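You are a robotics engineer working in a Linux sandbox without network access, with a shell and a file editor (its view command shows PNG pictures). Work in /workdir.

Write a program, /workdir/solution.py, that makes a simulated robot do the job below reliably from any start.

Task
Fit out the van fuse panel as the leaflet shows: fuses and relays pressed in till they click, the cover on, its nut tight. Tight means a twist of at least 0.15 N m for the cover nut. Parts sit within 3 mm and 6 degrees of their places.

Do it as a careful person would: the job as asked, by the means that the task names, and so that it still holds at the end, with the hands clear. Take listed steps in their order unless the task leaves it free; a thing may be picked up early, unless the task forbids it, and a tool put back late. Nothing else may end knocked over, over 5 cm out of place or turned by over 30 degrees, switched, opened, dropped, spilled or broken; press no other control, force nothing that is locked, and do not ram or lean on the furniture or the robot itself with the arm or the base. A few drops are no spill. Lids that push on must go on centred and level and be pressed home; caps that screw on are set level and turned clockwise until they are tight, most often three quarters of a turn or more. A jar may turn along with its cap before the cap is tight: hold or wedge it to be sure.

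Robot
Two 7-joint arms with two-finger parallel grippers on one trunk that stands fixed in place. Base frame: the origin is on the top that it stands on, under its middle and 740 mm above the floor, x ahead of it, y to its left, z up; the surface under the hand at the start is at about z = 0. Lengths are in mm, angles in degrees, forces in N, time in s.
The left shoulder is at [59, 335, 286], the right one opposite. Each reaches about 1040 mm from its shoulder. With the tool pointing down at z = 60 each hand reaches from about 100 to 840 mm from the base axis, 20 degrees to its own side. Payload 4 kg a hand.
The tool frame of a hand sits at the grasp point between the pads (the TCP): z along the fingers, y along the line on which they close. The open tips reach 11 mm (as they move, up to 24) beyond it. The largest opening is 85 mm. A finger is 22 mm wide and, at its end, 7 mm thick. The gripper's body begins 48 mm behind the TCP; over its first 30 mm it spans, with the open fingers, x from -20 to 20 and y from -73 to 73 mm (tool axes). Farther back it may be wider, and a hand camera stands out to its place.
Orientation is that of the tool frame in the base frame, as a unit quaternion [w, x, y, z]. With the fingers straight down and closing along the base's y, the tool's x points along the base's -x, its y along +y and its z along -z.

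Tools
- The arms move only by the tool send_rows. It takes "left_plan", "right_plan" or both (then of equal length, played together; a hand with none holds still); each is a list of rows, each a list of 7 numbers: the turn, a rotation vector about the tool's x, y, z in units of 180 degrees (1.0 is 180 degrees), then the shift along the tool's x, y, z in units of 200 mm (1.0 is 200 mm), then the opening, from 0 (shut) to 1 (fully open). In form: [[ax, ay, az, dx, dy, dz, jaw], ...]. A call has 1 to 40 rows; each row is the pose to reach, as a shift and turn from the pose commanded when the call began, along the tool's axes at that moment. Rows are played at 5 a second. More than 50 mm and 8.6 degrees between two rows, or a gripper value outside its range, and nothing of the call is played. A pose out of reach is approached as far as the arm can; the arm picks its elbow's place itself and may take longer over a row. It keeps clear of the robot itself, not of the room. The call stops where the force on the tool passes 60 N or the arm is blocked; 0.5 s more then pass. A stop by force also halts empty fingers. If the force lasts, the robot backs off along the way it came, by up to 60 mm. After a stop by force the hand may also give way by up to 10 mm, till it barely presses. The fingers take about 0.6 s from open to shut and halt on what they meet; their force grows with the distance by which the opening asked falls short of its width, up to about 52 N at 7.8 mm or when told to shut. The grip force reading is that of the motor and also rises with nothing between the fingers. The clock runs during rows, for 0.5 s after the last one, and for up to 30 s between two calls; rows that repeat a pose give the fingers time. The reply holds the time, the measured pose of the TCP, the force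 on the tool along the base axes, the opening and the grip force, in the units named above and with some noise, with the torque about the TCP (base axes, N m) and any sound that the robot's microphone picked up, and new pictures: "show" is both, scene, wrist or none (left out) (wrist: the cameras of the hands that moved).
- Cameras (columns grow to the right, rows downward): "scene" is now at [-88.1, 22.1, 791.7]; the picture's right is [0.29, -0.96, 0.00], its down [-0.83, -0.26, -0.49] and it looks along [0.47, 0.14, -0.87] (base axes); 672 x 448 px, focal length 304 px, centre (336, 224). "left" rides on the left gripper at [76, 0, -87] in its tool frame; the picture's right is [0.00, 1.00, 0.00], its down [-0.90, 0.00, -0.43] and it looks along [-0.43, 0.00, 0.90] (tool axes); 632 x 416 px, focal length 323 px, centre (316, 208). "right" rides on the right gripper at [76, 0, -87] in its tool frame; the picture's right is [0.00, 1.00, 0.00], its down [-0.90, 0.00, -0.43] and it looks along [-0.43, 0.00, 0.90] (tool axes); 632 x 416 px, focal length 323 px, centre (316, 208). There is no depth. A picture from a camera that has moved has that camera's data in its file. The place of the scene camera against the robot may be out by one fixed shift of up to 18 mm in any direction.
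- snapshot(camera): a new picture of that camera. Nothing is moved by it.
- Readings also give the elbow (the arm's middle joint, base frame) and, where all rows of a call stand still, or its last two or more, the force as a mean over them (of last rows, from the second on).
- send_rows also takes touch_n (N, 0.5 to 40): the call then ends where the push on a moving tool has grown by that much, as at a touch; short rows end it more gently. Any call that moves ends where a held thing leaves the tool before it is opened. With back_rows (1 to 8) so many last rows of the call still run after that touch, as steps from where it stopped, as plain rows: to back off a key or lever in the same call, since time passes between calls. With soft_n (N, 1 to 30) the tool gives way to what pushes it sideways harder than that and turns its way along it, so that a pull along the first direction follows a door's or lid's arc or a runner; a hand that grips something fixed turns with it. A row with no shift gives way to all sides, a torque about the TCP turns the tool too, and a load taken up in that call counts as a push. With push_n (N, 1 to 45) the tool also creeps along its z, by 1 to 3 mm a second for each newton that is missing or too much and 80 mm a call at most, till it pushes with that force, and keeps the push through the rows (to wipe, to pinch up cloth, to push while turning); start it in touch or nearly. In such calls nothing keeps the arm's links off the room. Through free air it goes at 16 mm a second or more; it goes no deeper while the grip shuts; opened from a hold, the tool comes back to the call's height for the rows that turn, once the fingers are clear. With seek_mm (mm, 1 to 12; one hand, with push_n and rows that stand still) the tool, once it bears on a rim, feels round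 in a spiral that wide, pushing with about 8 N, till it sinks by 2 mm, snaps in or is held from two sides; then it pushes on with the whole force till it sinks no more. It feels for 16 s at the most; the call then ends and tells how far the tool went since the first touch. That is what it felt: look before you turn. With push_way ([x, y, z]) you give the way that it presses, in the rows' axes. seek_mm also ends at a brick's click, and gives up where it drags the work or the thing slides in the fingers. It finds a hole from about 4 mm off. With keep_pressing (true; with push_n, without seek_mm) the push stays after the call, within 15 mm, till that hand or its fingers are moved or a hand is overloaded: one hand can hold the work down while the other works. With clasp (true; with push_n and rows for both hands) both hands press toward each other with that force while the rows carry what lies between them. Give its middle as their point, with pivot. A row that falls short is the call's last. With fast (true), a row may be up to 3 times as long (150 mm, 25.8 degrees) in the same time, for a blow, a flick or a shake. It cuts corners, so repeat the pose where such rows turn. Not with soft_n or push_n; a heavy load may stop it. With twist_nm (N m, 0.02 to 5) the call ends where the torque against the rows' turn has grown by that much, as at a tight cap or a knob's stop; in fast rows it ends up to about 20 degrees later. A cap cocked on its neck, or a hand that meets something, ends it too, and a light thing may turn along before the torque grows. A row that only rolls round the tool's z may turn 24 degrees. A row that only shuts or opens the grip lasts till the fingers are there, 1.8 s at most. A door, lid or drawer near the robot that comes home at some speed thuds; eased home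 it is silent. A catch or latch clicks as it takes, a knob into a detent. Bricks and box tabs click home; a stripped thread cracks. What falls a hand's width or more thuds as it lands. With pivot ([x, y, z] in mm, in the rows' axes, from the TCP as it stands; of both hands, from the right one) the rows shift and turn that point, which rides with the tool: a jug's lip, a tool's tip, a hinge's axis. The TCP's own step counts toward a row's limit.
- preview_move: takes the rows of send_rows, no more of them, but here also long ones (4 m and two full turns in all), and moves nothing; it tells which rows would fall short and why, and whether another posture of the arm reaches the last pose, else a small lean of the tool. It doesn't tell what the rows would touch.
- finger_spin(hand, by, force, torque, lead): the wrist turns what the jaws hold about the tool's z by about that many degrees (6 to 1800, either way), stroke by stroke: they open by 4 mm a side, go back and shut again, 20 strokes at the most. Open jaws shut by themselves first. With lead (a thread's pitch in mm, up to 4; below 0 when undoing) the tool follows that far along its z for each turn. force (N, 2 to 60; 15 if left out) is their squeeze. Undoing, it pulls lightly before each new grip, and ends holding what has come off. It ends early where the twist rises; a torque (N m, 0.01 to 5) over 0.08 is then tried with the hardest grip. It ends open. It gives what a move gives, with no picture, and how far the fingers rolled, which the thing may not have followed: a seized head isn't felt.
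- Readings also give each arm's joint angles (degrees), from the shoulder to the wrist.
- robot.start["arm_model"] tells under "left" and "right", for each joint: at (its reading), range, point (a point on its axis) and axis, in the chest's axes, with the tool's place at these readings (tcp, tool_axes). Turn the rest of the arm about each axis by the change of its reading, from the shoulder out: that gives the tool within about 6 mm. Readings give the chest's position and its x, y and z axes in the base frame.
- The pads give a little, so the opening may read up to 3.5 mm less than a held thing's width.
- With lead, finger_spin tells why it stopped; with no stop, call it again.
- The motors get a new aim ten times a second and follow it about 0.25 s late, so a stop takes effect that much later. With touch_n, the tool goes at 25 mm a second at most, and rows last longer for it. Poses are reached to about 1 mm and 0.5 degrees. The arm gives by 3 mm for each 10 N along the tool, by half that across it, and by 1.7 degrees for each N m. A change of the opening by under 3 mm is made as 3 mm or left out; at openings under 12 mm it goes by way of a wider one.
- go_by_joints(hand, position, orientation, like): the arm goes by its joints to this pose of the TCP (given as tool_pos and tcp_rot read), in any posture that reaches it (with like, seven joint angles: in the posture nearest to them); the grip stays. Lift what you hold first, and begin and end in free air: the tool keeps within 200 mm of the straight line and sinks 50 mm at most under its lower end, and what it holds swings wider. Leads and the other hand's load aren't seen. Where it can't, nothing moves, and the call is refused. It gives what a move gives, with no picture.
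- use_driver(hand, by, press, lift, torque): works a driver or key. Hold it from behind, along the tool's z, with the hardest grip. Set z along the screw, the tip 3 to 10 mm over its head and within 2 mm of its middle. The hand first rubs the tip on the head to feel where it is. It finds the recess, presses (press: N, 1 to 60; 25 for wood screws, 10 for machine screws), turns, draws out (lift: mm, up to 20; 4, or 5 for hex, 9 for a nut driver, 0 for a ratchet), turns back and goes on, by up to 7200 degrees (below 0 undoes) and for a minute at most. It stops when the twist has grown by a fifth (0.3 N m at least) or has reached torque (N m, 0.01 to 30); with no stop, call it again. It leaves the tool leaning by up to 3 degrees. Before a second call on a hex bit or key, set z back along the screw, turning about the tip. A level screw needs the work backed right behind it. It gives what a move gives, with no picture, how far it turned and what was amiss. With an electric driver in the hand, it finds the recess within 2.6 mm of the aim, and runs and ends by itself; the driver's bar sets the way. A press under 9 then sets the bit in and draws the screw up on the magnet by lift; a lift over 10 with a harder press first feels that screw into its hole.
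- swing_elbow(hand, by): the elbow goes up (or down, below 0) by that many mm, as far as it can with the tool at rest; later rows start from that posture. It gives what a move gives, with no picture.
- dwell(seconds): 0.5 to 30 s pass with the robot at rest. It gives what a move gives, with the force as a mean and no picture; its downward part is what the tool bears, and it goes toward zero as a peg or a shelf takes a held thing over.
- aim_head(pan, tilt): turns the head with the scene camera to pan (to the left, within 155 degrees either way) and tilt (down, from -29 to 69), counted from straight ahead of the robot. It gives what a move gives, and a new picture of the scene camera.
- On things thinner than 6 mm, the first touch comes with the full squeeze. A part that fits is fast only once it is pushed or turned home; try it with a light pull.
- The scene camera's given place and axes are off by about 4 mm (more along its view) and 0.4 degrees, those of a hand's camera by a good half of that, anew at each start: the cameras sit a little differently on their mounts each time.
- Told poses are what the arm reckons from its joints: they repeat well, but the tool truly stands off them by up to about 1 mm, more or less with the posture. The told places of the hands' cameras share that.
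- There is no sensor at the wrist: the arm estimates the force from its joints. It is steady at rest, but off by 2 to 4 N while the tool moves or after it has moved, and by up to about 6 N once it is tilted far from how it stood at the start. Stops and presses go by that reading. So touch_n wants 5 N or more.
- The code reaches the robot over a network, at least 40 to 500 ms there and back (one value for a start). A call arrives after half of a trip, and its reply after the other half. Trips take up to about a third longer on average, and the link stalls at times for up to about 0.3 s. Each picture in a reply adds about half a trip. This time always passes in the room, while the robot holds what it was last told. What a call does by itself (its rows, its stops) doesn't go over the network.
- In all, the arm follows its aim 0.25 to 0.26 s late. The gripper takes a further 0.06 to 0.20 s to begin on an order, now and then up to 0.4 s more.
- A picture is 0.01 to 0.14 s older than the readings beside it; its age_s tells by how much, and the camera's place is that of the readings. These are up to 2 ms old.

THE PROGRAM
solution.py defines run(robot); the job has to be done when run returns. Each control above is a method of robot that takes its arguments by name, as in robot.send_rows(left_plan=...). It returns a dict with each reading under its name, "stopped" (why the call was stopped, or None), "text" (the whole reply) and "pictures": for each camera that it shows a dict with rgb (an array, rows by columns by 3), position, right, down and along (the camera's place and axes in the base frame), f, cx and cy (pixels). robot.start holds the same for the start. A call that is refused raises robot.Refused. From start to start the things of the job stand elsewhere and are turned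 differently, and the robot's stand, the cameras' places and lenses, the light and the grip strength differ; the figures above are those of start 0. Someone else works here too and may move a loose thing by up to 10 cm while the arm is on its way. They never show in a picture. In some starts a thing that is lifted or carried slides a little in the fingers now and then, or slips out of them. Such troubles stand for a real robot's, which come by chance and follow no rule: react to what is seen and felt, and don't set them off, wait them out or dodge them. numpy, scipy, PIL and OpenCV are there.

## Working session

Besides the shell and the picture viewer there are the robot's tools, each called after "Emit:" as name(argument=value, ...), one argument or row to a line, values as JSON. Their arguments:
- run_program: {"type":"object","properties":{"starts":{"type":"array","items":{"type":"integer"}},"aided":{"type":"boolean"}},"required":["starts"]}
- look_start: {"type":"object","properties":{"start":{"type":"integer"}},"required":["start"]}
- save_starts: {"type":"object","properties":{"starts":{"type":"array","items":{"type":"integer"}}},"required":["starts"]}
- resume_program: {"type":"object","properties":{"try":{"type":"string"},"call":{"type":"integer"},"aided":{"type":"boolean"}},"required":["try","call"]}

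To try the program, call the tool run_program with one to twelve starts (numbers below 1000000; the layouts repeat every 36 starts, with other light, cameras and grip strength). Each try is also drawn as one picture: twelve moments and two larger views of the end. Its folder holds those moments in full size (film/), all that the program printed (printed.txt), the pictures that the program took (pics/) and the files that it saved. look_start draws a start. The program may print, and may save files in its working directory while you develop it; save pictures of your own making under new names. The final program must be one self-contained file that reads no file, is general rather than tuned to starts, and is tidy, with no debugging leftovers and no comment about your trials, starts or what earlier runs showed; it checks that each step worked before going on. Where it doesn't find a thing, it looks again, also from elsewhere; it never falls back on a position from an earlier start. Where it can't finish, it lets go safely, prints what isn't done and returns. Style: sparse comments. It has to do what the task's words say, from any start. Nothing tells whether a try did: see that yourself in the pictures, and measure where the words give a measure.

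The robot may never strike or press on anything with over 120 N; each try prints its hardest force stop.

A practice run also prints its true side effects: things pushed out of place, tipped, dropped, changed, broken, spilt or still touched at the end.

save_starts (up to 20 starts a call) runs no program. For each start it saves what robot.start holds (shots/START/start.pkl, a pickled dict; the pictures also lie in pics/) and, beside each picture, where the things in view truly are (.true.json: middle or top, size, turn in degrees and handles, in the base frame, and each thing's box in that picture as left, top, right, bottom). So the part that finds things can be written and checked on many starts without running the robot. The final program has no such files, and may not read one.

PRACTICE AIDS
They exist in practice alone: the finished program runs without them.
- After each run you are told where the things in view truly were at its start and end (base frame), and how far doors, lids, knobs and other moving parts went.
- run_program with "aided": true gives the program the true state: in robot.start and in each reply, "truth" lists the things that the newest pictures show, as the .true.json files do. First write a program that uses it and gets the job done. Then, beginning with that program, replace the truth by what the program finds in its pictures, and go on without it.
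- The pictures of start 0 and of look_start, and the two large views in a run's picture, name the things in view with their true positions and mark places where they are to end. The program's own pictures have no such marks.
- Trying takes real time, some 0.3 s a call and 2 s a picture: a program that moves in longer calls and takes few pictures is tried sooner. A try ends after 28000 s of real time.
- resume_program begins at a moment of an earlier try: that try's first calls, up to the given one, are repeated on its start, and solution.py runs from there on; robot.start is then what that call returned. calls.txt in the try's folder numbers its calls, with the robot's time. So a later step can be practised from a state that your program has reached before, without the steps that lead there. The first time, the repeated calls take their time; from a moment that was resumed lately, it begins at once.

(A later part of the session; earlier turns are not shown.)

```bash
cd /workdir/dev/src; cat 60_scene*
```

```text
SMALL = {"relay": (RELAY, "grey"), "red fuse": (FUSE, "red"), "orange fuse": (FUSE, "orange"), "blue fuse": (FUSE, "blue"),
         "green fuse": (FUSE, "green"), "yellow fuse": (FUSE, "yellow"), "nut": (NUT, "yellow")}
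# Model, and the paint and height at which its middle shows.
LARGE = {"panel": (PANEL, "dark", BLOCK_TOP), "leaflet": (LEAFLET, "paper", 190), "fuse holder": (FUSE_HOLDER, "light", 16),
         "relay holder": (RELAY_HOLDER, "light", 16), "cover": (COVER, "clear", 36)}
CELL = 20
CELLS = grid(np.arange(-500, 1101, CELL), np.arange(-1100, 1101, CELL), [0.0])
CELL_ROWS = len(np.unique(CELLS[:, 0]))
QUARTER_TURNS = Rotation.create_group("O").as_matrix()


def on_flat(mm, degrees):
    return freedoms((X, Y), (Z,), mm, degrees)


def any_way(mm, degrees):
    return freedoms((X, Y, Z), (X, Y, Z), mm, degrees)


def find_table(views):
    """Points on the table top, from the sight lines that come down steeply."""
    votes = sum(sample(view.paint("table", 1), view.project(CELLS)) * view.sees(CELLS) * (unit(view.pose.p - CELLS)[:, 2] > 0.5)
                for view in views)
    patches, count = ndimage.label(ndimage.binary_opening(votes.reshape(CELL_ROWS, -1) > 0.5, np.ones((3, 3))))
    large = np.flatnonzero(np.bincount(patches.ravel())[1:] > 40) + 1
    return CELLS[np.isin(patches.ravel(), large), :2]


def find_large(views, name, cells):
    model, paint, height = LARGE[name]
    spots = cells + height * Z
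    shown = sum(sample(view.paint(paint, 1), view.project(spots)) * view.sees(spots) for view in views) > 0.1
    if not shown.any():
        return None
    seeds = cells[shown][::1 + shown.sum() // 160]
    if model is LEAFLET:
        coarse = cells[~(cells % (2 * CELL)).any(1)]
        seeds = coarse[norm(coarse[:, None] - seeds).min(1) < 150]
    turns = np.array(model.rests[0])
    p, R = np.repeat(seeds, len(turns), 0), np.tile(turns, (len(seeds), 1, 1))
    views = [view for view in views if view.sees(spots[shown]).any()]
    votes = sum(view.agreement(model.coat, None, p, R)[0] for view in views)
    fits = []
    for _ in range(4):
        best = votes.argmax()
        fits.append(climb(views, model.coat, None, Pose(p[best], R[best]), on_flat(25, 6)))
        votes[(norm(p - p[best]) < 60) & (R[:, :, 0] @ R[best, :, 0] > 0.7)] = -np.inf
    pose, votes, area = climb(views, model.coat, None, max(fits, key=lambda fit: fit[1])[0], on_flat(8, 2))
    shown = np.any([view.sees(pose(model.coat.points[model.coat.own])) for view in views], 0).mean()
    thing = Thing(name, model, pose, max(view.clarity(model, pose) for view in views), (shown > 0.5) * votes / max(area, 1))
    if model not in (PANEL, LEAFLET):
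        trim(views, thing)
    return thing


def slide(views, outline, pose, ways):
    """Shift a slab lengthwise till its ends lie on edges, then snap it."""
    shifts = np.outer(np.arange(-60, 60, 0.7), pose.R[:, 0])
    scores = np.mean([view.trace(outline, pose, shifts) for view in views], 0) - 0.002 * norm(shifts)
    return snap(views, outline, pose.shifted(shifts[scores.argmax()]), ways)


def trim(views, thing):
    """Put a slab onto its edges in the close pictures, first its sides and then its ends, if they show well."""
    outline, views = thing.model.outline, [view for view in views if view.clarity(thing.model, thing.pose) > 0.3]
    if views:
        pose, share = slide(views, outline, snap(views, outline, thing.pose, on_flat(2, 0.7))[0], on_flat(1, 0.5))
        if share > 0.6:
            thing.pose, thing.sure = pose, True


def find_fallen(views, point):
    """The cover near the point, where it may lie any way up and on other things."""
    coat, outline, fits = FALLEN_COVER.coat, FALLEN_COVER.outline, []
    seeds = grid(*[np.arange(-140, 141, 20)] * 2, (28, 58)) + point * (1, 1, 0)
    seeds = seeds[sum(sample(view.paint("veiled", 4), view.project(seeds)) for view in views) > -0.5]
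    for turns in np.array(FALLEN_COVER.rests) if len(seeds) else ():
        R = np.tile(turns, (len(seeds), 1, 1))
        p = np.repeat(seeds, len(turns), 0) - R @ COVER.body.middle
        votes = sum(view.agreement(coat, None, p, R)[0] for view in views)
        for _ in range(4):
            best = votes.argmax()
            rough = Pose(p[best], R[best])
            for mm, degrees in ((15, 6), (10, 5), (6, 4)):
                rough, merit, area = climb(views, coat, None, rough, any_way(mm, degrees))
            for pose in (rough * rolled(degrees) for degrees in (0, -12, 12)):
                for _ in range(2):
                    pose = snap(views, outline, pose, any_way(3, 3), (7, 5, 4, 3), 0.6)[0]
                    pose, share = slide(views, outline, pose, any_way(1.5, 1.5))
                points = pose(outline.points)
                if merit > 0.3 * area and points[:, 2].min() > -6 and np.mean([view.sees(points) for view in views]) > 0.5:
                    fits.append((share, pose))
            votes[(norm(p - p[best]) < 25) & (R[:, :, 0] @ R[best, :, 0] > 0.99)] = -np.inf
    share, pose = max(fits, key=lambda fit: fit[0], default=(0, Pose()))
    pose = lay_down(views, FALLEN_COVER, pose)
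    pose = max(pose, pose * rolled(180), key=lambda way: snap(views, COVER_HOLE, way, on_flat(0.7, 0), (3, 2))[1] + 0.05 * way.R[2, 2])
    return Thing("cover", COVER, pose, max(view.clarity(COVER, pose) for view in views), share)


def find_resting(view, name, uv):
    """The best pose for a small part that shows at uv and rests on the table, and its merit."""
    model, colour = SMALL[name]
    starts = []
    for turns, odds in zip(model.rests, (1, 0.8, 0.8, 0.8) if view.scale(view.on_plane(uv, 0)) > 0.6 else (1,)):
        heights = model.corners @ turns[0][2]
        z = -heights.min()
        spots = [view.on_plane(uv, z + rise) * (1, 1, 0) + z * Z for rise in (0, heights.max())]
        p, R = np.repeat(spots, len(turns), 0), np.tile(turns, (2, 1, 1))
        votes = view.agreement(model.coat, colour, p, R)[0]
        for _ in range(2 if odds == 1 else 1):
            best = votes.argmax()
            starts.append((votes[best], odds, Pose(p[best], R[best])))
            votes[np.einsum("nij,ij->n", R, R[best]) > 2.3] = -np.inf
    least, fits = 0.7 * max(start[0] for start in starts), []
    for votes, odds, pose in starts:
        if votes >= least or odds == 1:
            pose, votes, area = climb([view], model.coat, colour, pose, on_flat(3, 9), 6)
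            share = 0.6
            if view.scale(pose.p) > 0.7:
                pose, share = snap([view], model.outline, pose, on_flat(1.5, 4))
            thing = Thing(name, model, pose, view.clarity(model, pose), share * (votes > 0.3 * area))
            thing.sure = thing.sharp > 0.6 and share > 0.66
            fits.append((thing, votes * odds * (0.3 + share)))
    return max(fits, key=lambda fit: fit[1])


def find_lying(views, name, point, likely=()):
    """The pose, however it is turned, in which a small part near the point explains the pictures best."""
    model, colour = SMALL[name]

    def refine(pose):
        pose, share = snap(views, model.outline, pose, any_way(1.5, 4), slack=0.6)
        votes, area = np.sum([view.agreement(model.coat, colour, pose.p[None], pose.R[None]) for view in views], 0)[:, 0]
        return votes * (0.1 + share), pose, share * (votes > 0.3 * area)

    spots = grid(*[np.arange(-40, 41, 4)] * 2, np.arange(4, 70, 4)) + point * (1, 1, 0)
    shown = np.mean([sample(view.paint(colour, 4 * view.scale(point)), view.project(spots)) for view in views], 0)
    seeds = spots[np.argsort(0.006 * norm(spots - point) - shown)[:60]]
    p, R = np.tile(seeds, (50, 1)), Rotation.random(3000, random_state=0).as_matrix()
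    fits = [refine(pose) for pose in likely]
    for _ in range(2):
        votes = sum(view.agreement(model.coat, colour, p, R)[0] for view in views)
        for _ in range(7):
            best = votes.argmax()
            fits.append(refine(climb(views, model.coat, colour, Pose(p[best], R[best]), any_way(3, 9))[0]))
            votes[np.einsum("nij,ij->n", R, R[best]) > 2.5] = -np.inf
        _, pose, share = max(fits, key=lambda fit: fit[0])
        p, R = np.tile(pose.p, (24, 1)), pose.R @ QUARTER_TURNS
    pose = lay_down(views, model, pose)
    return Thing(name, model, pose, max(view.clarity(model, pose) for view in views), share)


def lay_down(views, model, pose):
    """The pose at rest on the table, if the given one comes near to that."""
    ups = [sign * turns[0][2] for turns in model.rests for sign in (1, -1)] + [unit(pose.R[2] * (1, 1, 0))] * (model is NUT)
    up = max(ups, key=lambda up: up @ pose.R[2])
    height = 12.2 if model is NUT and abs(up[2]) < 0.5 else -(model.corners @ up).min()
    resting = Pose((*pose.p[:2], height), Rotation.align_vectors([Z], [pose.R @ up])[0].as_matrix() @ pose.R)
    if np.less(resting.apart(pose), (4.5, 20 if model is NUT else 8)).all():
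        return snap(views, model.outline, resting, on_flat(1.5, 4), slack=0.6)[0]
    return pose


def find_held(view, model, grip):
    """The grip by which a thing lies in the hand: the one reckoned, unless the picture shows that it slid or swung."""
    reckoned, closing, fits = view.tool * grip, view.tool.R[:, 1], []
    shifts = np.outer(np.linspace(-10, 10, 51), unit(np.cross(closing, reckoned.p - view.pose.p)))
    view.open[:] = 1
    for angle in (0, *range(4, 41, 2), *range(-4, -41, -2)):
        pose = reckoned.nudged(np.r_[0, 0, 0, np.radians(angle) * closing])
        scores = view.trace(model.outline, pose, shifts) - 0.012 * norm(shifts) - 0.005 * abs(angle) - 0.06 * bool(angle)
        fits.append((scores.max(), pose.shifted(shifts[scores.argmax()])))
    score, pose = max(fits, key=lambda fit: fit[0])
    return view.tool.inv * pose if score > 0.45 and max(pose.apart(reckoned)) > 2.2 else grip


def blobs(view, paint, height):
    """Where patches of a paint, of about a small part's size, show: in the picture and at that height."""
    _, _, stats, middles = cv2.connectedComponentsWithStats(np.uint8(view.paint(paint) > 0))
    points = view.on_plane(middles, height)
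    areas = stats[:, 4] / view.scale(points) ** 2
    good = (areas > (200 if paint == "light" else 110)) & (areas < 2600) & (stats[:, 4] > 9)
    return list(zip(middles[good], points[good]))


class Scene(Driver):
    """Finds the things and keeps track of them.

    `seen` is how sharply each cell of the table has been seen. `guesses` are names and places where a part may lie
    oddly, `refuted` those where a close look showed none. The cover counts as `tumbled` once it may lie any way up.
    """

    def __init__(self, robot):
        super().__init__(robot)
        self.table, self.cells, self.seen, self.guesses, self.refuted = None, None, None, [], []
        self.tumbled = False

    def named(self, name):
        """The things of that name that are not yet fitted, the surest first."""
        return sorted((t for t in self.things if t.name == name and not t.fitted), key=lambda t: -t.sharp * t.fit)

    @property
    def panel(self):
        return self.named("panel")[0]

    def loose(self, thing):
        return not thing.fitted and all(arm.held is not thing for arm in self.arms)

    def screens(self, names, grow):
        """What hides the table: the things of these names, and all that are held or fitted."""
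        return [thing.screen(grow) for thing in self.things if thing.name in names or not self.loose(thing)]

    def plausible(self, name, point):
        return self.inset(point) > 0 and all(n != name or norm((p - point)[:2]) > 25 for n, p in self.refuted)

    def inset(self, points):
        """How far inside the table's edge the points are."""
        inward = unit((np.roll(self.table, -1, 0) - self.table)[:, ::-1] * (-1, 1))
        return ((np.asarray(points)[..., None, :2] - self.table) * inward).sum(-1).min(-1)

    def lay_out(self, views, known=()):
        """Find the table, which also takes in the arms' feet and the known points."""
        for view in views:
            view.mask()
        feet = [arm.foot[0].p[:2] + 70 * BALL[:, :2] for arm in self.arms]
        self.table = cv2.convexHull(np.vstack([*feet, *known, find_table(views)]).astype(np.float32))[:, 0]
        self.cells = CELLS[self.inset(CELLS) > 0]
        self.seen = np.zeros(len(self.cells))

    def fence(self):
        """Mark the table's edge behind the panel and wall the table in, to keep the arms out of what is beyond."""
        panel = self.panel.pose
        corners = panel.inv(np.pad(self.table, ((0, 0), (0, 1))))
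        self.back = panel * Pose(corners[:, 1].max() * Y)
        self.walls = [(panel * Pose(((corners @ way).max() + 100 + spare) * way), (1200, 1200, high) - 1100 * np.abs(way), 0)
                      for way, spare, high in ((X, 170, 420), (-X, 170, 420), (-Y, 170, 420), (Y, 130, 900))]
        # A hand that stands out there might be caught in something: it stays at rest.
        self.free = [arm for arm in self.arms if self.back.inv(arm.pose.p)[1] < 50] or self.arms

    def chart(self, views, names, least=0.38):
        """Find these large things afresh."""
        for name in names:
            for view in views:
                view.mask(self.screens(list(LARGE)[:list(LARGE).index(name)], 6))
            found = find_large(views, name, self.cells)
            if not found or found.fit < least:
                continue
            if name == "cover" and not found.sure:
                known = [norm(cover.pose.p - found.pose.p) for cover in self.named(name)]
                if found.fit < 0.65 or min(known, default=0) > 150:
                    self.guesses.append((name, found.pose.p))
                    continue
            self.things = [thing for thing in self.things if thing.name != name] + [found]

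    def calibrate(self, views):
        """Fit the panel and the cameras' mounts together to the panel's edges; tells whether that worked."""
        near, far = [view for view in views if view.arm], [view for view in views if not view.arm]
        if not near:
            return False
        for view in views:
            view.mask()
        panel = climb(near, PANEL.coat, None, self.panel.pose, on_flat(10, 2))[0]
        panel = snap(near, PANEL.outline, panel, on_flat(4, 1), (8, 6, 4, 3))[0]
        self.head.shift += panel.p - climb(far, PANEL.coat, None, panel, freedoms((X, Y), (), 10, 0))[0].p
        lenses = [self.head] + [arm.lens for arm in self.arms]

        def place(x):
            steps = dict(zip(lenses, x[6:].reshape(3, 6)))
            return [(view.pose * Pose().nudged(steps[view.lens])).inv * panel.nudged(x[:6]) for view in views]

        spread = [3, 3, 0.03, 0.001, 0.001, 0.02, 6, 6, 10, 0.007, 0.007, 0.007] + [3, 3, 5, 0.006, 0.006, 0.006] * 2
        x, share = align([(PANEL.outline, view) for view in views], place, spread, (10, 8, 6, 4, 3, 2, 2))
        if share < 0.3:
            return False
        self.panel.pose = panel.nudged(x[:6])
        for lens, step in zip(lenses, x[6:].reshape(3, 6)):
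            lens.fix = lens.fix * Pose().nudged(step)
        return True

    def notice(self, view):
        """Bring what is known up to date with a picture."""
        for thing in self.things:
            thing.sure = False
        self.notice_large(view)
        loose = [thing for thing in self.things if thing.name in SMALL and self.loose(thing)]
        self.things = [thing for thing in self.things if thing not in loose]
        view.mask(self.screens(LARGE, 3))
        shown = view.sees(self.cells + 5 * Z)
        known = [thing for thing in loose if not self.gone(view, thing)]
        found = self.spot(view, self.screens(LARGE, 3) + [thing.screen(3) for thing in known if thing.studied])
        room = self.room()
        for thing in found:
            thing.sure &= room.gap(thing.pose(thing.model.corners)).min() > 8  # else it may lean on something
        kept = []
        for thing in sorted(found + known, key=lambda thing: -min(thing.sharp, 0.7) - thing.studied):
            if all(norm(thing.pose.p - k.pose.p) > 14 + 16 * (thing.name == k.name and (k in found) != (thing in found))
                   for k in kept):
                kept.append(thing)
        self.guess(view, kept)
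        shown |= view.sees(self.cells + 20 * Z) & (room.gap(self.cells + 6 * Z) < 0)
        self.seen = np.maximum(self.seen, view.scale(self.cells) * shown)
        self.things += kept

    def notice_large(self, view):
        self.chart([view], [name for name in list(LARGE)[1:4] if not self.named(name)], 0.55)
        view.mask(self.screens(("panel", "leaflet"), 3))
        for holder in self.named("fuse holder") + self.named("relay holder"):
            trim([view], holder)
        if all(self.loose(thing) for thing in self.things if thing.name == "cover"):
            view.mask(self.screens(list(LARGE)[:4], 3))
            for cover in self.named("cover"):
                top = cover.pose(COVER.coat.points[COVER.coat.own & (COVER.coat.normals[:, 2] > 0)])
                if view.scale(cover.pose.p) > 0.6 and (sample(view.paint("bare"), view.project(top)) > 0).mean() > 0.6:
                    self.things.remove(cover)
            if not (self.tumbled and any(cover.studied for cover in self.named("cover"))):
                self.chart([view], ["cover"], 0.55)

    @staticmethod
    def gone(view, thing):
        votes, area = view.agreement(thing.model.coat, SMALL[thing.name][1], thing.pose.p[None], thing.pose.R[None])
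        return view.clarity(thing.model, thing.pose) >= min(0.9 * thing.sharp, 0.7) and votes < 0.1 * area

    def spot(self, view, screens):
        """The small parts that a picture shows on the table."""
        found = []
        view.mask(screens)
        for paint in ("light", "red", "orange", "blue", "green", "yellow"):
            names = [name for name, (_, colour) in SMALL.items() if colour == paint.replace("light", "grey")]
            for _ in range(2):
                things = [max((find_resting(view, name, uv) for name in names), key=lambda fit: fit[1])[0]
                          for uv, point in blobs(view, paint, 10) if self.inset(point) > 0]
                things = [t for t in things if t.fit and t.sharp > 0.08 and (t.sure or self.plausible(t.name, t.pose.p))]
                if not things:
                    break
                found += things
                view.mask(screens + [thing.screen(1.5) for thing in found])
        return found

    def guess(self, view, known):
        """Note the patches of colour that nothing known accounts for."""
        screens = self.screens(("leaflet",), 4) + [thing.screen(4) for thing in known]
        screens += [(holder.pose, [SPARE_FUSE], 8) for holder in self.named("fuse holder")]
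        view.mask(screens + [(self.panel.pose, [LABEL], 4)] + self.screens(list(LARGE)[2:], 4))
        self.guesses += [("relay", point) for _, point in blobs(view, "light", 25)]
        view.mask(screens)
        self.guesses += [(name, point) for name, (model, colour) in SMALL.items()
                         for _, point in blobs(view, "yellow" if model is RELAY else colour, 20)]

    def measure(self, views, name, point):
        """Fit a thing of that name near the point to several pictures; gives it in a list, if it is there."""
        if name == "cover":
            return self.measure_cover(views, point)
        for view in views:
            view.mask(self.screens((), 1))
        slots = {FUSE: FUSE_SLOTS, RELAY: RELAY_SLOTS}.get(SMALL[name][0], ())
        standing = [self.panel.pose * Pose(p) for p in grid(slots, [0], range(42, 55, 3))]
        thing = find_lying(views, name, point, [pose for pose in standing if norm((pose.p - point)[:2]) < 50])
        if thing.fit < 0.58 or self.inset(thing.pose.p) < 0:
            return []
        self.things = [thing] + [t for t in self.things if t.name not in SMALL or not self.loose(t)
                                 or norm(t.pose.p - thing.pose.p) > (25 if t.name == name else 10)]
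        return [thing]

    def measure_cover(self, views, point):
        self.chart(views, ["cover"])
        if self.tumbled:
            for view in views:
                view.mask(self.screens(list(LARGE)[1:4], 3) + [(self.panel.pose, [LABEL], 1)])
            fallen = find_fallen(views, point)
            if fallen.fit > 0.52:
                self.things = [thing for thing in self.things if thing.name != "cover"] + [fallen]
        return [cover for cover in self.named("cover") if norm((cover.pose.p - point)[:2]) < 70]

    def panel_in(self, view):
        """The panel's pose as this picture shows it."""
        view.mask([thing.screen(2) for thing in self.things if thing.name != "panel"])
        pose, share = snap([view], PANEL.outline, self.panel.pose, on_flat(1, 0.2))
        return pose if share > 0.3 else self.panel.pose
```

```bash
cd /workdir/dev/src; cat 70_reach*
```

```text
Stroke = collections.namedtuple("Stroke", "cost arm start end q_start q_end index")


def cheapest(strokes):
    """Of strokes in the order of their costs, the first for each index."""
    return sorted({stroke.index: stroke for stroke in reversed(strokes)}.values(), key=lambda stroke: stroke.cost)


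def hand_gap(room, pose, opening, back):
    """Clearance of the fingers and the palm while they go from the pose by the vector `back`."""
    points = pose(hand_skin(round(opening)))
    return min(room.gap(points + np.linspace(0, 1, 5)[:, None, None] * back, 10).min(), points[:, 2].min() + 1.5)


class Mover(Scene):
    """Chooses postures, keeps the arms out of each other's way and takes the cameras where they are needed."""

    def __init__(self, robot):
        super().__init__(robot)
        self.attempt, self.misses = (None, np.zeros(7)), []

    def strokes(self, arm, pairs, opening, load=None, without=None, dip=80):
        """The ways to make these straight moves, the cheapest first; `dip` is the depth allowed into the strip at the back."""
        Q, index = arm.chain.postures([start for start, _ in pairs]) if pairs and arm in self.free else ((), ())
        if not len(Q):
            return []
        room, shoulder = self.room(without), self.other(arm).ball_homes[:FIXED_END]
        balls = arm.balls(Q, opening, load)
        gap, leeway = np.minimum(room.clearance(balls), ball_gap(balls, shoulder)), room.leeway(balls).min(1)
        Q, index, gap, leeway = (a[gap > 4] for a in (Q, index, gap, leeway))
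        if not len(Q):
            return []
        p, R = np.array([end.p for _, end in pairs])[index], np.array([end.R for _, end in pairs])[index]
        ends, good = arm.chain.settle(Q, p, R, 4)
        balls = arm.balls(ends)[:, :WRIST_END]
        gap = np.minimum.reduce([gap + 10, room.clearance(balls), ball_gap(balls, shoulder)])
        leeway = np.minimum(leeway, room.leeway(balls).min(1))
        slack = np.minimum(arm.chain.slack(Q), arm.chain.slack(ends))
        good &= (gap > 5) & (np.abs(ends - Q).max(1) < 40) & (leeway + dip * bent(ends) >= 0)
        swing = np.abs(Q - arm.q) * (1, 1, 1, 1, 0.7, 0.7, 0.5)
        cost = 0.15 * swing.max(1) + 0.05 * swing.sum(1) + 3 * np.maximum(0, 15 - slack) + 1.5 * np.maximum(0, 30 - gap)
        cost += 30 * (Q[:, 1] < 0)  # with the shoulder turned over, the way to other postures is long
        cost += 3 * np.maximum(0, 14 - np.minimum(np.abs(Q[:, 5]), np.abs(ends[:, 5])))  # a straight wrist is singular
        cost += (leeway < 0) * (30 - leeway)
        for missed, q in self.misses:
            cost += 50 * (missed is arm) * np.exp(-(norm(Q - q) / 40) ** 2)
        return [Stroke(cost[k], arm, *pairs[index[k]], Q[k], ends[k], index[k]) for k in np.argsort(cost) if good[k]]

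    def goto(self, stroke, sight=()):
        """Take the arm to the stroke's start, the other arm first out of the way if need be."""
        arm, other = stroke.arm, self.other(stroke.arm)
        needed = np.vstack([*arm.balls([stroke.q_start, stroke.q_end], load=arm.load()), *sight])
        crowded = ball_gap(needed, other.balls(other.q, load=other.load())[0, FIXED_END:]) < 25
        self.attempt = arm, stroke.q_start
        path = not crowded and self.route(arm, stroke.q_start)
        if not path:
            self.park(other, np.vstack([needed, *arm.balls(np.linspace(arm.q, stroke.q_start, 6))]))
        self.travel(stroke, path)

    def travel(self, stroke, path=None):
        self.attempt = stroke.arm, stroke.q_start
        for margin, dip in ((20, None), (9, None), (9, 15), (9, 50)):
            path = path or self.route(stroke.arm, stroke.q_start, margin, dip)
        if not path:
            raise Failed(f"no way for the {stroke.arm.name} arm")
        self.follow(stroke.arm, path, stroke.start)

    def park(self, arm, avoid):
        """Take an arm to a high place, if possible on its own side, well away from these balls."""
        if arm not in self.free:
            return
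        places = grid((-150, 100, 300, 450, 600), (0, 150, 300, 450, 650), (260, 400), range(0, 360, 90))
        side = np.sign(arm.chain.points[0, 1])
        Q, index = arm.chain.postures([Pose((x, side * y, z), turn(Z, yaw) @ DOWN) for x, y, z, yaw in places], (-40, 0, 40))
        room, balls = self.room(), arm.balls(Q, load=arm.load())
        gap, leeway, apart = room.clearance(balls), room.leeway(balls).min(1), ball_gap(balls[:, FIXED_END:], avoid)
        cost = 0.1 * np.abs(Q - arm.q).sum(1) + 30 * (Q[:, 1] < 0) + 3 * np.maximum(0, 14 - np.abs(Q[:, 5]))
        cost += np.maximum(0, (50, 10, 90, 300) - np.c_[gap, leeway, apart, places[index, 1]]) @ (5, 3, 3, 0.15)
        for dip, k in itertools.product((None, 15, 50), np.argsort(cost)[:12:3]):
            path = gap[k] > 20 and leeway[k] > -30 and self.route(arm, Q[k], dip=dip)
            if path:
                return self.follow(arm, path)
        raise Failed(f"the {arm.name} arm can't get out of the way")

    def look_at(self, point, distance, wanted, unlike=(), arms=None):
        """A hand's picture of the point, with as many as may be of the wanted points in it, unlike some earlier ones."""
        room, poses, costs, sights = self.room(), [], [], []
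        leans = [np.eye(3)] + [turn(Y, a) for a in (-40, -18, 18, 36)] + [turn(X, a) for a in (-30, 30)]
        for yaw, lean in itertools.product(range(0, 360, 30), leans):
            R = turn(Z, yaw) @ DOWN @ lean @ MOUNT.R
            way = R @ unit((0, -0.18, 1))
            camera = Pose(point - distance * way, R)
            sight = point - np.arange(40, distance - 30, 15)[:, None] * way
            alike = max([way @ unit(point - view.pose.p) for view in unlike], default=0)
            if alike < 0.92 and all(R[:, 0] @ view.pose.R[:, 0] < 0.3 for view in unlike) and room.gap(sight).min() > 8:
                local = camera.inv(wanted)
                slopes = local[:, :2] / np.maximum(local[:, 2:], 1)
                shown = (np.abs(slopes[:, 0]) < 0.9) & (np.abs(slopes[:, 1] + 0.2) < 0.4) & (norm(local) < 1.5 * distance)
                poses.append(camera * MOUNT.inv)
                costs.append(60 * (1 + way[2]) - 60 * shown.mean())
                sights.append(np.column_stack([sight, np.full(len(sight), 10)]))
        options = [stroke for arm in arms or self.arms for stroke in self.strokes(arm, list(zip(poses, poses)), arm.width, dip=0)]
        for stroke in sorted(options, key=lambda s: s.cost + costs[s.index]):
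            if ball_gap(stroke.arm.balls(stroke.q_start)[0, :ARM_END], sights[stroke.index]) > 0:
                self.goto(stroke, [sights[stroke.index]])
                return self.look(stroke.arm)
        raise Failed("no hand can look there")

    def look_over(self, point, distances, wanted, earlier=(), arms=None):
        """Pictures of the point from several sides, as far as they can be had."""
        views = list(earlier)
        for distance in distances:
            try:
                views.append(self.look_at(point, distance, wanted, views, arms))
            except Failed:
                self.misses.append(self.attempt)
        return views

    def survey(self):
        """Find the table and the large things, calibrate the cameras on the panel, and note the parts in view."""
        pictures = self.robot.start["pictures"]
        views = [self.view(pictures["scene"])] + [self.view(pictures[arm.name], arm) for arm in self.arms]
        for attempt in range(4):
            if attempt > 1:
                self.stand_aside()
            views += [self.look_round(pan) for pan in (-50, 50, 0) if attempt]
            self.lay_out(views)
            self.chart(views, LARGE)
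            if not self.named("panel") or not (self.named("leaflet") or attempt):
                continue
            self.fence()
            for arm in self.free:
                views += self.look_over(self.panel.pose(BLOCK_TOP * Z), (270, 220, 220), self.panel.pose(PANEL.corners), (), [arm])
            views.append(self.look())
            if self.calibrate(views):
                self.lay_out(views)
                self.fence()
                self.chart(views, list(LARGE)[1:])
                for view in views:
                    self.notice(view)
                for cover in self.named("cover"):
                    self.study("cover", cover.pose.p)
                return
        raise Stuck("the panel isn't found")

    def stand_aside(self):
        for arm in self.arms:
            with contextlib.suppress(Failed):
                self.park(arm, np.array([(250, 0, 200, 250)]))

    def scan(self):
        """Take the arms aside and look over the whole table with the head."""
        self.stand_aside()
        views = [self.look_round(pan) for pan in (-60, 60, 0)]
        self.lay_out(views, [self.table])
        for view in views:
            self.notice(view)

    def study(self, name, point):
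        """Measure what lies at the point, from several sides if need be, or learn that it isn't a thing of that name."""
        def here(other, place):
            return other == name and norm((place - point)[:2]) < 35

        self.things = [thing for thing in self.things if thing.fitted or not here(thing.name, thing.pose.p)]
        self.guesses = [guess for guess in self.guesses if not here(*guess)]
        column = point * (1, 1, 0) + np.arange(6, 71, 2)[:, None] * Z
        gaps, distance = self.room().gap(column), 300 if name == "cover" else 190
        top = column[np.flatnonzero(np.r_[True, gaps[:-1] < 0])[-1]]
        views = self.look_over(top, [distance], [top])
        for view in views:
            self.notice(view)
        found = [thing for thing in self.named(name) if here(name, thing.pose.p)]
        doubtful = found or gaps[0] < 15 or any(here(*guess) for guess in self.guesses)
        if views and (doubtful and not any(thing.sure for thing in found) or name == "cover" and self.tumbled):
            views = self.look_over(top, [distance] * 2, [top], views)
            self.things = [thing for thing in self.things if thing not in found]
            found = self.measure(views, name, top)
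        for thing in found:
            thing.studied = True
        self.refuted.append((name, point))

    def find(self, name, near, number=1):
        """Make sure that a thing of that name is known, or better that number of them; the search begins near the point."""
        scans = []
        for count in self.tries(120):
            guesses = [point for guessed, point in self.guesses if guessed == name and self.plausible(name, point)]
            if len(self.named(name)) >= number:
                return
            if guesses and (count % 2 if scans else count < 3):
                self.study(name, min(guesses, key=lambda point: norm(point - near)))
                continue
            if not scans or count > scans[-1] + 40:
                self.refuted = [] if scans else self.refuted
                scans.append(count)
                self.scan()
                continue
            want = np.maximum(0.65 - self.seen, 0) + 6 * np.maximum(0.25 - self.seen, 0)
            want *= (self.room().gap(self.cells + 70 * Z) > 0) / (1 + (norm(self.cells - near) / 350) ** 2)
            best = (want ** 0.5 * (np.exp(-(cdist(self.cells, self.cells) / 90) ** 2) @ want)).argmax()
            around = norm(self.cells - self.cells[best])
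            for view in self.look_over(self.cells[best], [320], self.cells[(around < 300) & (want >= 0.2 * want[best])]):
                self.notice(view)
            self.seen[around < 45] = 1
        if not self.named(name):
            raise Stuck(f"the {name} isn't found")

    def gauge(self, arm):
        """Check that the hand still holds its thing, and how; gives the picture."""
        view = self.look(arm)
        self.keep(arm)
        if arm.held.model is not COVER:
            arm.grip = find_held(view, arm.held.model, arm.grip)
            arm.held.pose = arm.pose * arm.grip
        return view

    @staticmethod
    def keep(arm):
        if not arm.holds():
            raise Failed(f"the {arm.held.name} has slipped")
```

```bash
cd /workdir/dev/src; sed -n 1,250p 80_job*
```

```text
# The leaflet's steps: what goes where along the panel.
STEPS = [("yellow fuse", -72), ("green fuse", -48), ("yellow fuse", -24), ("orange fuse", 24), ("red fuse", 48),
         ("blue fuse", 72), ("relay", -112), ("relay", 112), ("cover", 0), ("nut", 0)]
# Height when seated, how far above that it stops if it misses its hole, the play that frees it from the fingers,
# and the forces with which the fingers can push it.
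Fit = collections.namedtuple("Fit", "height rim play forces")
FITS = {FUSE: Fit(POCKET_FLOOR + 10.65, 12.7, 4.3, (33, 33)), RELAY: Fit(POCKET_FLOOR + 12.5, 11, 6, (33, 38, 38)),
        COVER: Fit(LEDGE, 18, 14, ()), NUT: Fit(STUD_TOP - 3, 10, 9, ())}
NUT_WIDTH, NUT_TWIST, NUT_LEAD = 24.4, 0.3, 1.0
PATIENCE = 3000  # seconds for one step
USELESS = 400  # the cost of a grip that serves only to lay a part elsewhere


def seats(model, x):
    """The places of a part in the panel's frame that count as the same."""
    return [flat(x, 0, yaw, FITS[model].height) for yaw in range(0, 360, 30 if model is NUT else 180)]


def grasps(thing):
    """Tool poses that take a resting thing, each with a cost and the width between the pads."""
    model, pose = thing.model, thing.pose
    heights = pose(np.clip(model.corners, -40, 40))[:, 2]
    axes = {COVER: [Y, Z], NUT: [turn(Z, yaw) @ X for yaw in range(0, 180, 30)] + [Z]}.get(model, [X, Y, Z])
    shifts = {COVER: (20, 40), NUT: (6,)}.get(model, (5, 10, 14))
    tilts = range(-30, 31, 15) if model is COVER else range(-60, 61, 15)
    for axis in axes:
        closing, extent = pose.R @ axis, model.corners @ axis
        if abs(closing[2]) > 0.6:
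            continue
        middle = pose(model.body.middle + axis * ((extent.max() + extent.min()) / 2 - model.body.middle @ axis))
        level = unit(np.cross(closing, Z))
        down = np.cross(closing, level)
        lows = sorted({max(heights.min() + 1, heights.max() - depth) for depth in (18, 10)})
        length = np.ptp(pose(model.body.corners()) @ level)
        for tilt, shift, low in itertools.product(tilts, (0, *shifts, *np.negative(shifts)), lows):
            a = np.radians(tilt)
            way = np.cos(a) * down + np.sin(a) * level
            tip = middle + (shift + 11 * np.sign(a) * (np.cos(a) - np.cos(2 * a))) * level
            tip += down * (low + 11 * abs(np.sin(a)) + 7 * abs(closing[2]) - middle[2]) / down[2]
            cost = 0.7 * abs(tilt) + 45 * abs(shift) / shifts[-1] + 4 * (low - lows[0]) + 60 * abs(closing[2])
            if abs(shift) < length / 2 + 4:
                for side in (closing, -closing):
                    yield cost, frame(tip, way, side).back(tip_reach(np.ptp(extent))), np.ptp(extent)


def head_grips(model, tilt):
    """Grips from the head's side, by which a part can be set in."""
    overlap = {FUSE: 9, RELAY: 11, NUT: 10, COVER: 18}[model]
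    sides, shifts = ((Y, -Y), (-70, -35, 35, 70)) if model is COVER else ((X, -X, Y, -Y), (0,))
    for side, shift, a in itertools.product(sides, shifts, np.radians(sorted({tilt, -tilt}))):
        level = np.cross(side, Z)
        tip = model.body.middle + (model.body.half[2] - overlap + 5 * abs(np.sin(a))) * Z + (shift + 8 * np.sin(a)) * level
        yield frame(tip, np.sin(a) * level - np.cos(a) * Z, side).back(tip_reach(2 * abs(model.body.half @ side))).inv


def squeeze(model, width):
    """The opening to ask for: the cover is held lightly."""
    return width - 3 if model is COVER else 0


def hands_apart(model, given, taken):
    """Whether a second hand can take this grip while the first holds the thing by that."""
    first, second = Room(hand_blocks(Pose(), span(model, given))), given * taken.inv
    skin = second(hand_skin(round(span(model, taken) + 12)))
    balls = placed(WRIST_BALLS, second)
    return first.gap(np.vstack([skin, skin - 25 * second.R[:, 2]]), 10).min() > 1.5 \
        and (first.gap(balls[:, :3]) - balls[:, 3]).min() > 8


class Fitter(Mover):
    """Does the job. `slot` is the place along the panel that is being fitted, `hint` where its part was last known."""

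    def __init__(self, robot):
        super().__init__(robot)
        self.slot, self.hint = None, None

    def seatings(self, arm, thing, grip):
        """The strokes that put the thing, held by this grip, into its seat; each has the seat for its index."""
        model, room = thing.model, self.room(thing)
        opening, lift = span(model, grip) + FITS[model].play, (100 if model is COVER else 80) * Z
        ends = [(seat, self.panel.pose * seat * grip.inv) for seat in seats(model, self.slot)]
        ends = [(seat, end, hand_gap(room, end, opening, lift)) for seat, end in ends if end.R[2, 2] < -0.66]
        ends = [(seat, end, 10 * max(0, 2 - gap) + 100 * (end.R[2, 2] > -0.8)) for seat, end, gap in ends if gap > -1]
        found = self.strokes(arm, [(end.shifted(lift), end) for _, end, _ in ends], opening, placed(model.balls, grip), thing)
        return sorted((s._replace(cost=s.cost + ends[s.index][2], index=ends[s.index][0]) for s in found), key=lambda s: s.cost)

    def taker_grips(self, taker, thing):
        """The most upright grips by which this hand could set the thing in, each with its cost."""
        for tilt in (0, 15, 30) if thing.model is not COVER or self.tumbled else ():
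            grips = [(strokes[0].cost + tilt, grip) for grip in head_grips(thing.model, tilt)
                     if (strokes := self.seatings(taker, thing, grip))]
            if grips:
                return grips
        return []

    def plan_pick(self, thing):
        """The best stroke for picking the thing up, with the opening for its index."""
        room, best = self.room(thing), None
        ready = {arm: self.taker_grips(self.other(arm), thing) for arm in self.arms}
        candidates = list(grasps(thing))
        for least, most in ((0, 25), (25, 50), (50, 999)):
            if best and best.cost < least + 130:
                break
            clear = []
            for cost, end, width in candidates:
                for play in (14, 6) if least <= cost < most else ():
                    gap = hand_gap(room, end, min(width + play, FULL_OPEN), -80 * end.R[:, 2])
                    if gap > 1.5:
                        clear.append((cost + 4 * (14 - play) + 4 * max(0, 2.4 - gap), end, width + play))
                        break
            for arm in self.arms:
                found = self.strokes(arm, [(end.back(80), end) for _, end, _ in clear], max(arm.width, 44), None, thing)
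                for stroke in sorted(cheapest(found), key=lambda s: s.cost + clear[s.index][0]):
                    cost, grip = stroke.cost + clear[stroke.index][0], stroke.end.inv * thing.pose
                    if best and cost >= best.cost:
                        break
                    ways = [0.4 * max(0, way.cost - 50) + 80 * (way.end.R[2, 2] > -0.8) for way in self.seatings(arm, thing, grip)]
                    cost += min(ways or [20 + 0.4 * extra for extra, taken in ready[arm] if hands_apart(thing.model, grip, taken)],
                                default=USELESS)
                    if not best or cost < best.cost:
                        best = stroke._replace(cost=cost, index=clear[stroke.index][2])
        return best

    def reluctance(self, thing):
        """Of like parts, one that lies on the panel comes first, one that is only dimly seen last."""
        return 300 * max(0, 0.4 - thing.sharp * thing.fit) - 500 * (Room(self.panel.blocks()).gap(thing.pose.p) < 25)

    def pick(self, name):
        hover = None
        for _ in self.tries(10):
            self.find(name, self.hint)
            plans = [(self.plan_pick(thing), thing) for thing in self.named(name)[:3]]
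            plan, thing = min(plans, key=lambda p: p[0].cost + self.reluctance(p[1]) if p[0] else 1e9)
            self.hint = thing.pose.p
            if name == "cover" and self.tumbled and not thing.studied:
                plan = None
            there = plan and hover and hover.arm is plan.arm and np.abs(plan.q_start - plan.arm.q).max() < 45 \
                and np.less(hover.start.apart(plan.start), (35, 32)).all()
            if there and (thing.sure or thing.studied):
                return self.grasp(plan, thing)
            if plan and not there:
                self.goto(plan)
                self.notice(self.look(plan.arm))
                hover = plan
            elif thing.studied:
                thing.studied = False
                break
            else:
                self.study(name, thing.pose.p)
                hover = None
        raise Failed(f"there is no way to take the {name}")

    def grasp(self, plan, thing):
        arm, grip = plan.arm, plan.end.inv * thing.pose
        width, thing.studied = span(thing.model, grip), False
        self.move(arm, plan.start, plan.end.back(45), jaw=plan.index, step=12, hold=0)
        self.move(arm, plan.end, step=5, touch_n=10)
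        if arm.pose.apart(plan.end)[0] < 3:
            self.move(arm, jaw=squeeze(thing.model, width), hold=3)
            arm.held, arm.grip = thing, arm.pose.inv * thing.pose
            arm.grip.p[1] = grip.p[1]
            if arm.holds():
                self.move(arm, arm.aim.shifted(10 * Z), plan.start, step=10)
                return
            arm.held = None
            self.move(arm, jaw=plan.index, hold=3)
        self.move(arm, plan.start, step=12)
        raise Failed(f"the {thing.name} wasn't where the fingers went")

    def plan_meeting(self, giver, grips):
        """The giver's stroke to where the other hand can take the thing by one of these grips."""
        taker, thing = self.other(giver), giver.held
        side = np.sign(giver.chain.points[0, 1])
        upright = frame((0, 0, 0), Z, np.cross(Z, giver.grip.R[2] + 0.01 * X)).R.T
        best, load = (np.inf, None), np.vstack([giver.load(), giver.load() + (0, 0, 60, 0)])
        for z, enough in ((150, 170), (260, 230), (380, np.inf)):
            turns = [turn(Z, yaw - 90 * side) @ turn(Y, lean) @ upright for yaw, lean in grid((-60, -30, 0, 30, 60), (30, 55, 85))]
            places = [Pose((x, y, z), R) for x, y in grid((240, 340, 440), (-110, 0, 110)) for R in turns]
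            pairs = [(end.back(60), end) for end in (place * giver.grip.inv for place in places)]
            gives = cheapest(self.strokes(giver, pairs, giver.width + 14, load, dip=40))[:45]
            for extra, grip in grips:
                ends = [places[give.index] * grip.inv for give in gives]
                for take in self.strokes(taker, [(end.back(60), end) for end in ends], span(thing.model, grip) + 12, dip=40):
                    cost = extra + take.cost + gives[take.index].cost
                    if cost < best[0] and self.arms_apart(gives[take.index], take):
                        best = cost, gives[take.index]
            if best[0] < enough:
                return best[1]
        raise Failed("the hands can't meet")

    @staticmethod
    def arms_apart(one, other):
        a, b = (s.arm.balls([s.q_start, s.q_end]).transpose(1, 0, 2) for s in (one, other))
        return min(ball_gap(p[:ARM_END].reshape(-1, 4), q.reshape(-1, 4)) for p, q in ((a, b), (b, a))) > 25

    def hand_over(self, giver, grips):
        taker, thing = self.other(giver), giver.held
        give = self.plan_meeting(giver, grips)
        self.goto(give._replace(start=give.end, q_start=give.q_end))
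        self.gauge(giver)
        grips = [(extra, grip) for extra, grip in grips if hands_apart(thing.model, giver.grip, grip)]
        opening = max([span(thing.model, grip) + 12 for _, grip in grips], default=0)
        takes = self.strokes(taker, [(end.back(60), end) for end in (thing.pose * grip.inv for _, grip in grips)], opening)
        takes.sort(key=lambda take: take.cost + grips[take.index][0])
        take = next((take for take in takes if self.arms_apart(give, take)), None)
        if not take:
            raise Failed(f"the {thing.name} lies awry in the hand")
        grip = grips[take.index][1]
        width = span(thing.model, grip)
        self.travel(take)
        self.move(taker, take.end.back(25), jaw=width + 12, step=10, hold=3)
        self.move(taker, take.end, step=5, touch_n=10)
        if taker.pose.apart(take.end)[0] < 3 and giver.holds():
            self.move(taker, jaw=squeeze(thing.model, width), hold=3)
            if max(taker.jaw + 1.5, width - 3) < taker.width < width + 3:
                giver.held, taker.held, taker.grip = None, thing, grip
                self.move(giver, jaw=giver.width + 14, hold=3)
                self.move(giver, give.start, step=12)
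                return
            self.move(taker, jaw=width + 12, hold=3)
        self.move(taker, take.start, step=12)
        raise Failed(f"the {taker.name} hand didn't get the {thing.name}")

    def insert(self, stroke, troubles):
        arm, thing = stroke.arm, stroke.arm.held
        fit = FITS[thing.model]
        self.goto(stroke)
        seat = self.panel_in(self.gauge(arm)) * stroke.index
        home, opening = seat * arm.grip.inv, arm.width + fit.play
        if hand_gap(self.room(), home, opening, 60 * Z) < -1.5 or home.apart(stroke.end)[1] > 20:
            raise Failed(f"the {thing.name} lies awry in the hand")
        self.move(arm, home.shifted(stroke.start.p - stroke.end.p), step=12, hold=0)
        self.move(arm, home.shifted((fit.rim + 9) * Z), step=5, touch_n=12)
        self.keep(arm)
        if arm.pose.p[2] > home.p[2] + fit.rim + 12 or not self.enter(arm, home, fit, 4 + 1.5 * troubles):
            if thing.model is COVER:
                if self.tumbled and arm.pose.p[2] > home.p[2] + fit.rim + 7:  # with its roof down, it stops high
                    arm.grip = arm.grip * rolled(180)
                self.tumbled = True
            self.move(arm, arm.pose.shifted(25 * Z), stroke.start, step=8)
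            raise Failed(f"the {thing.name} didn't go home")
        self.move(arm, jaw=opening, hold=3)
        arm.held, thing.pose = None, seat
        self.move(arm, arm.aim.shifted(25 * Z), step=10)
        thing.fitted = not fit.forces or self.snapped or self.press(arm, thing)
        self.move(arm, stroke.start, step=12)
        if not thing.fitted:
            raise Failed(f"the {thing.name} doesn't click")
```

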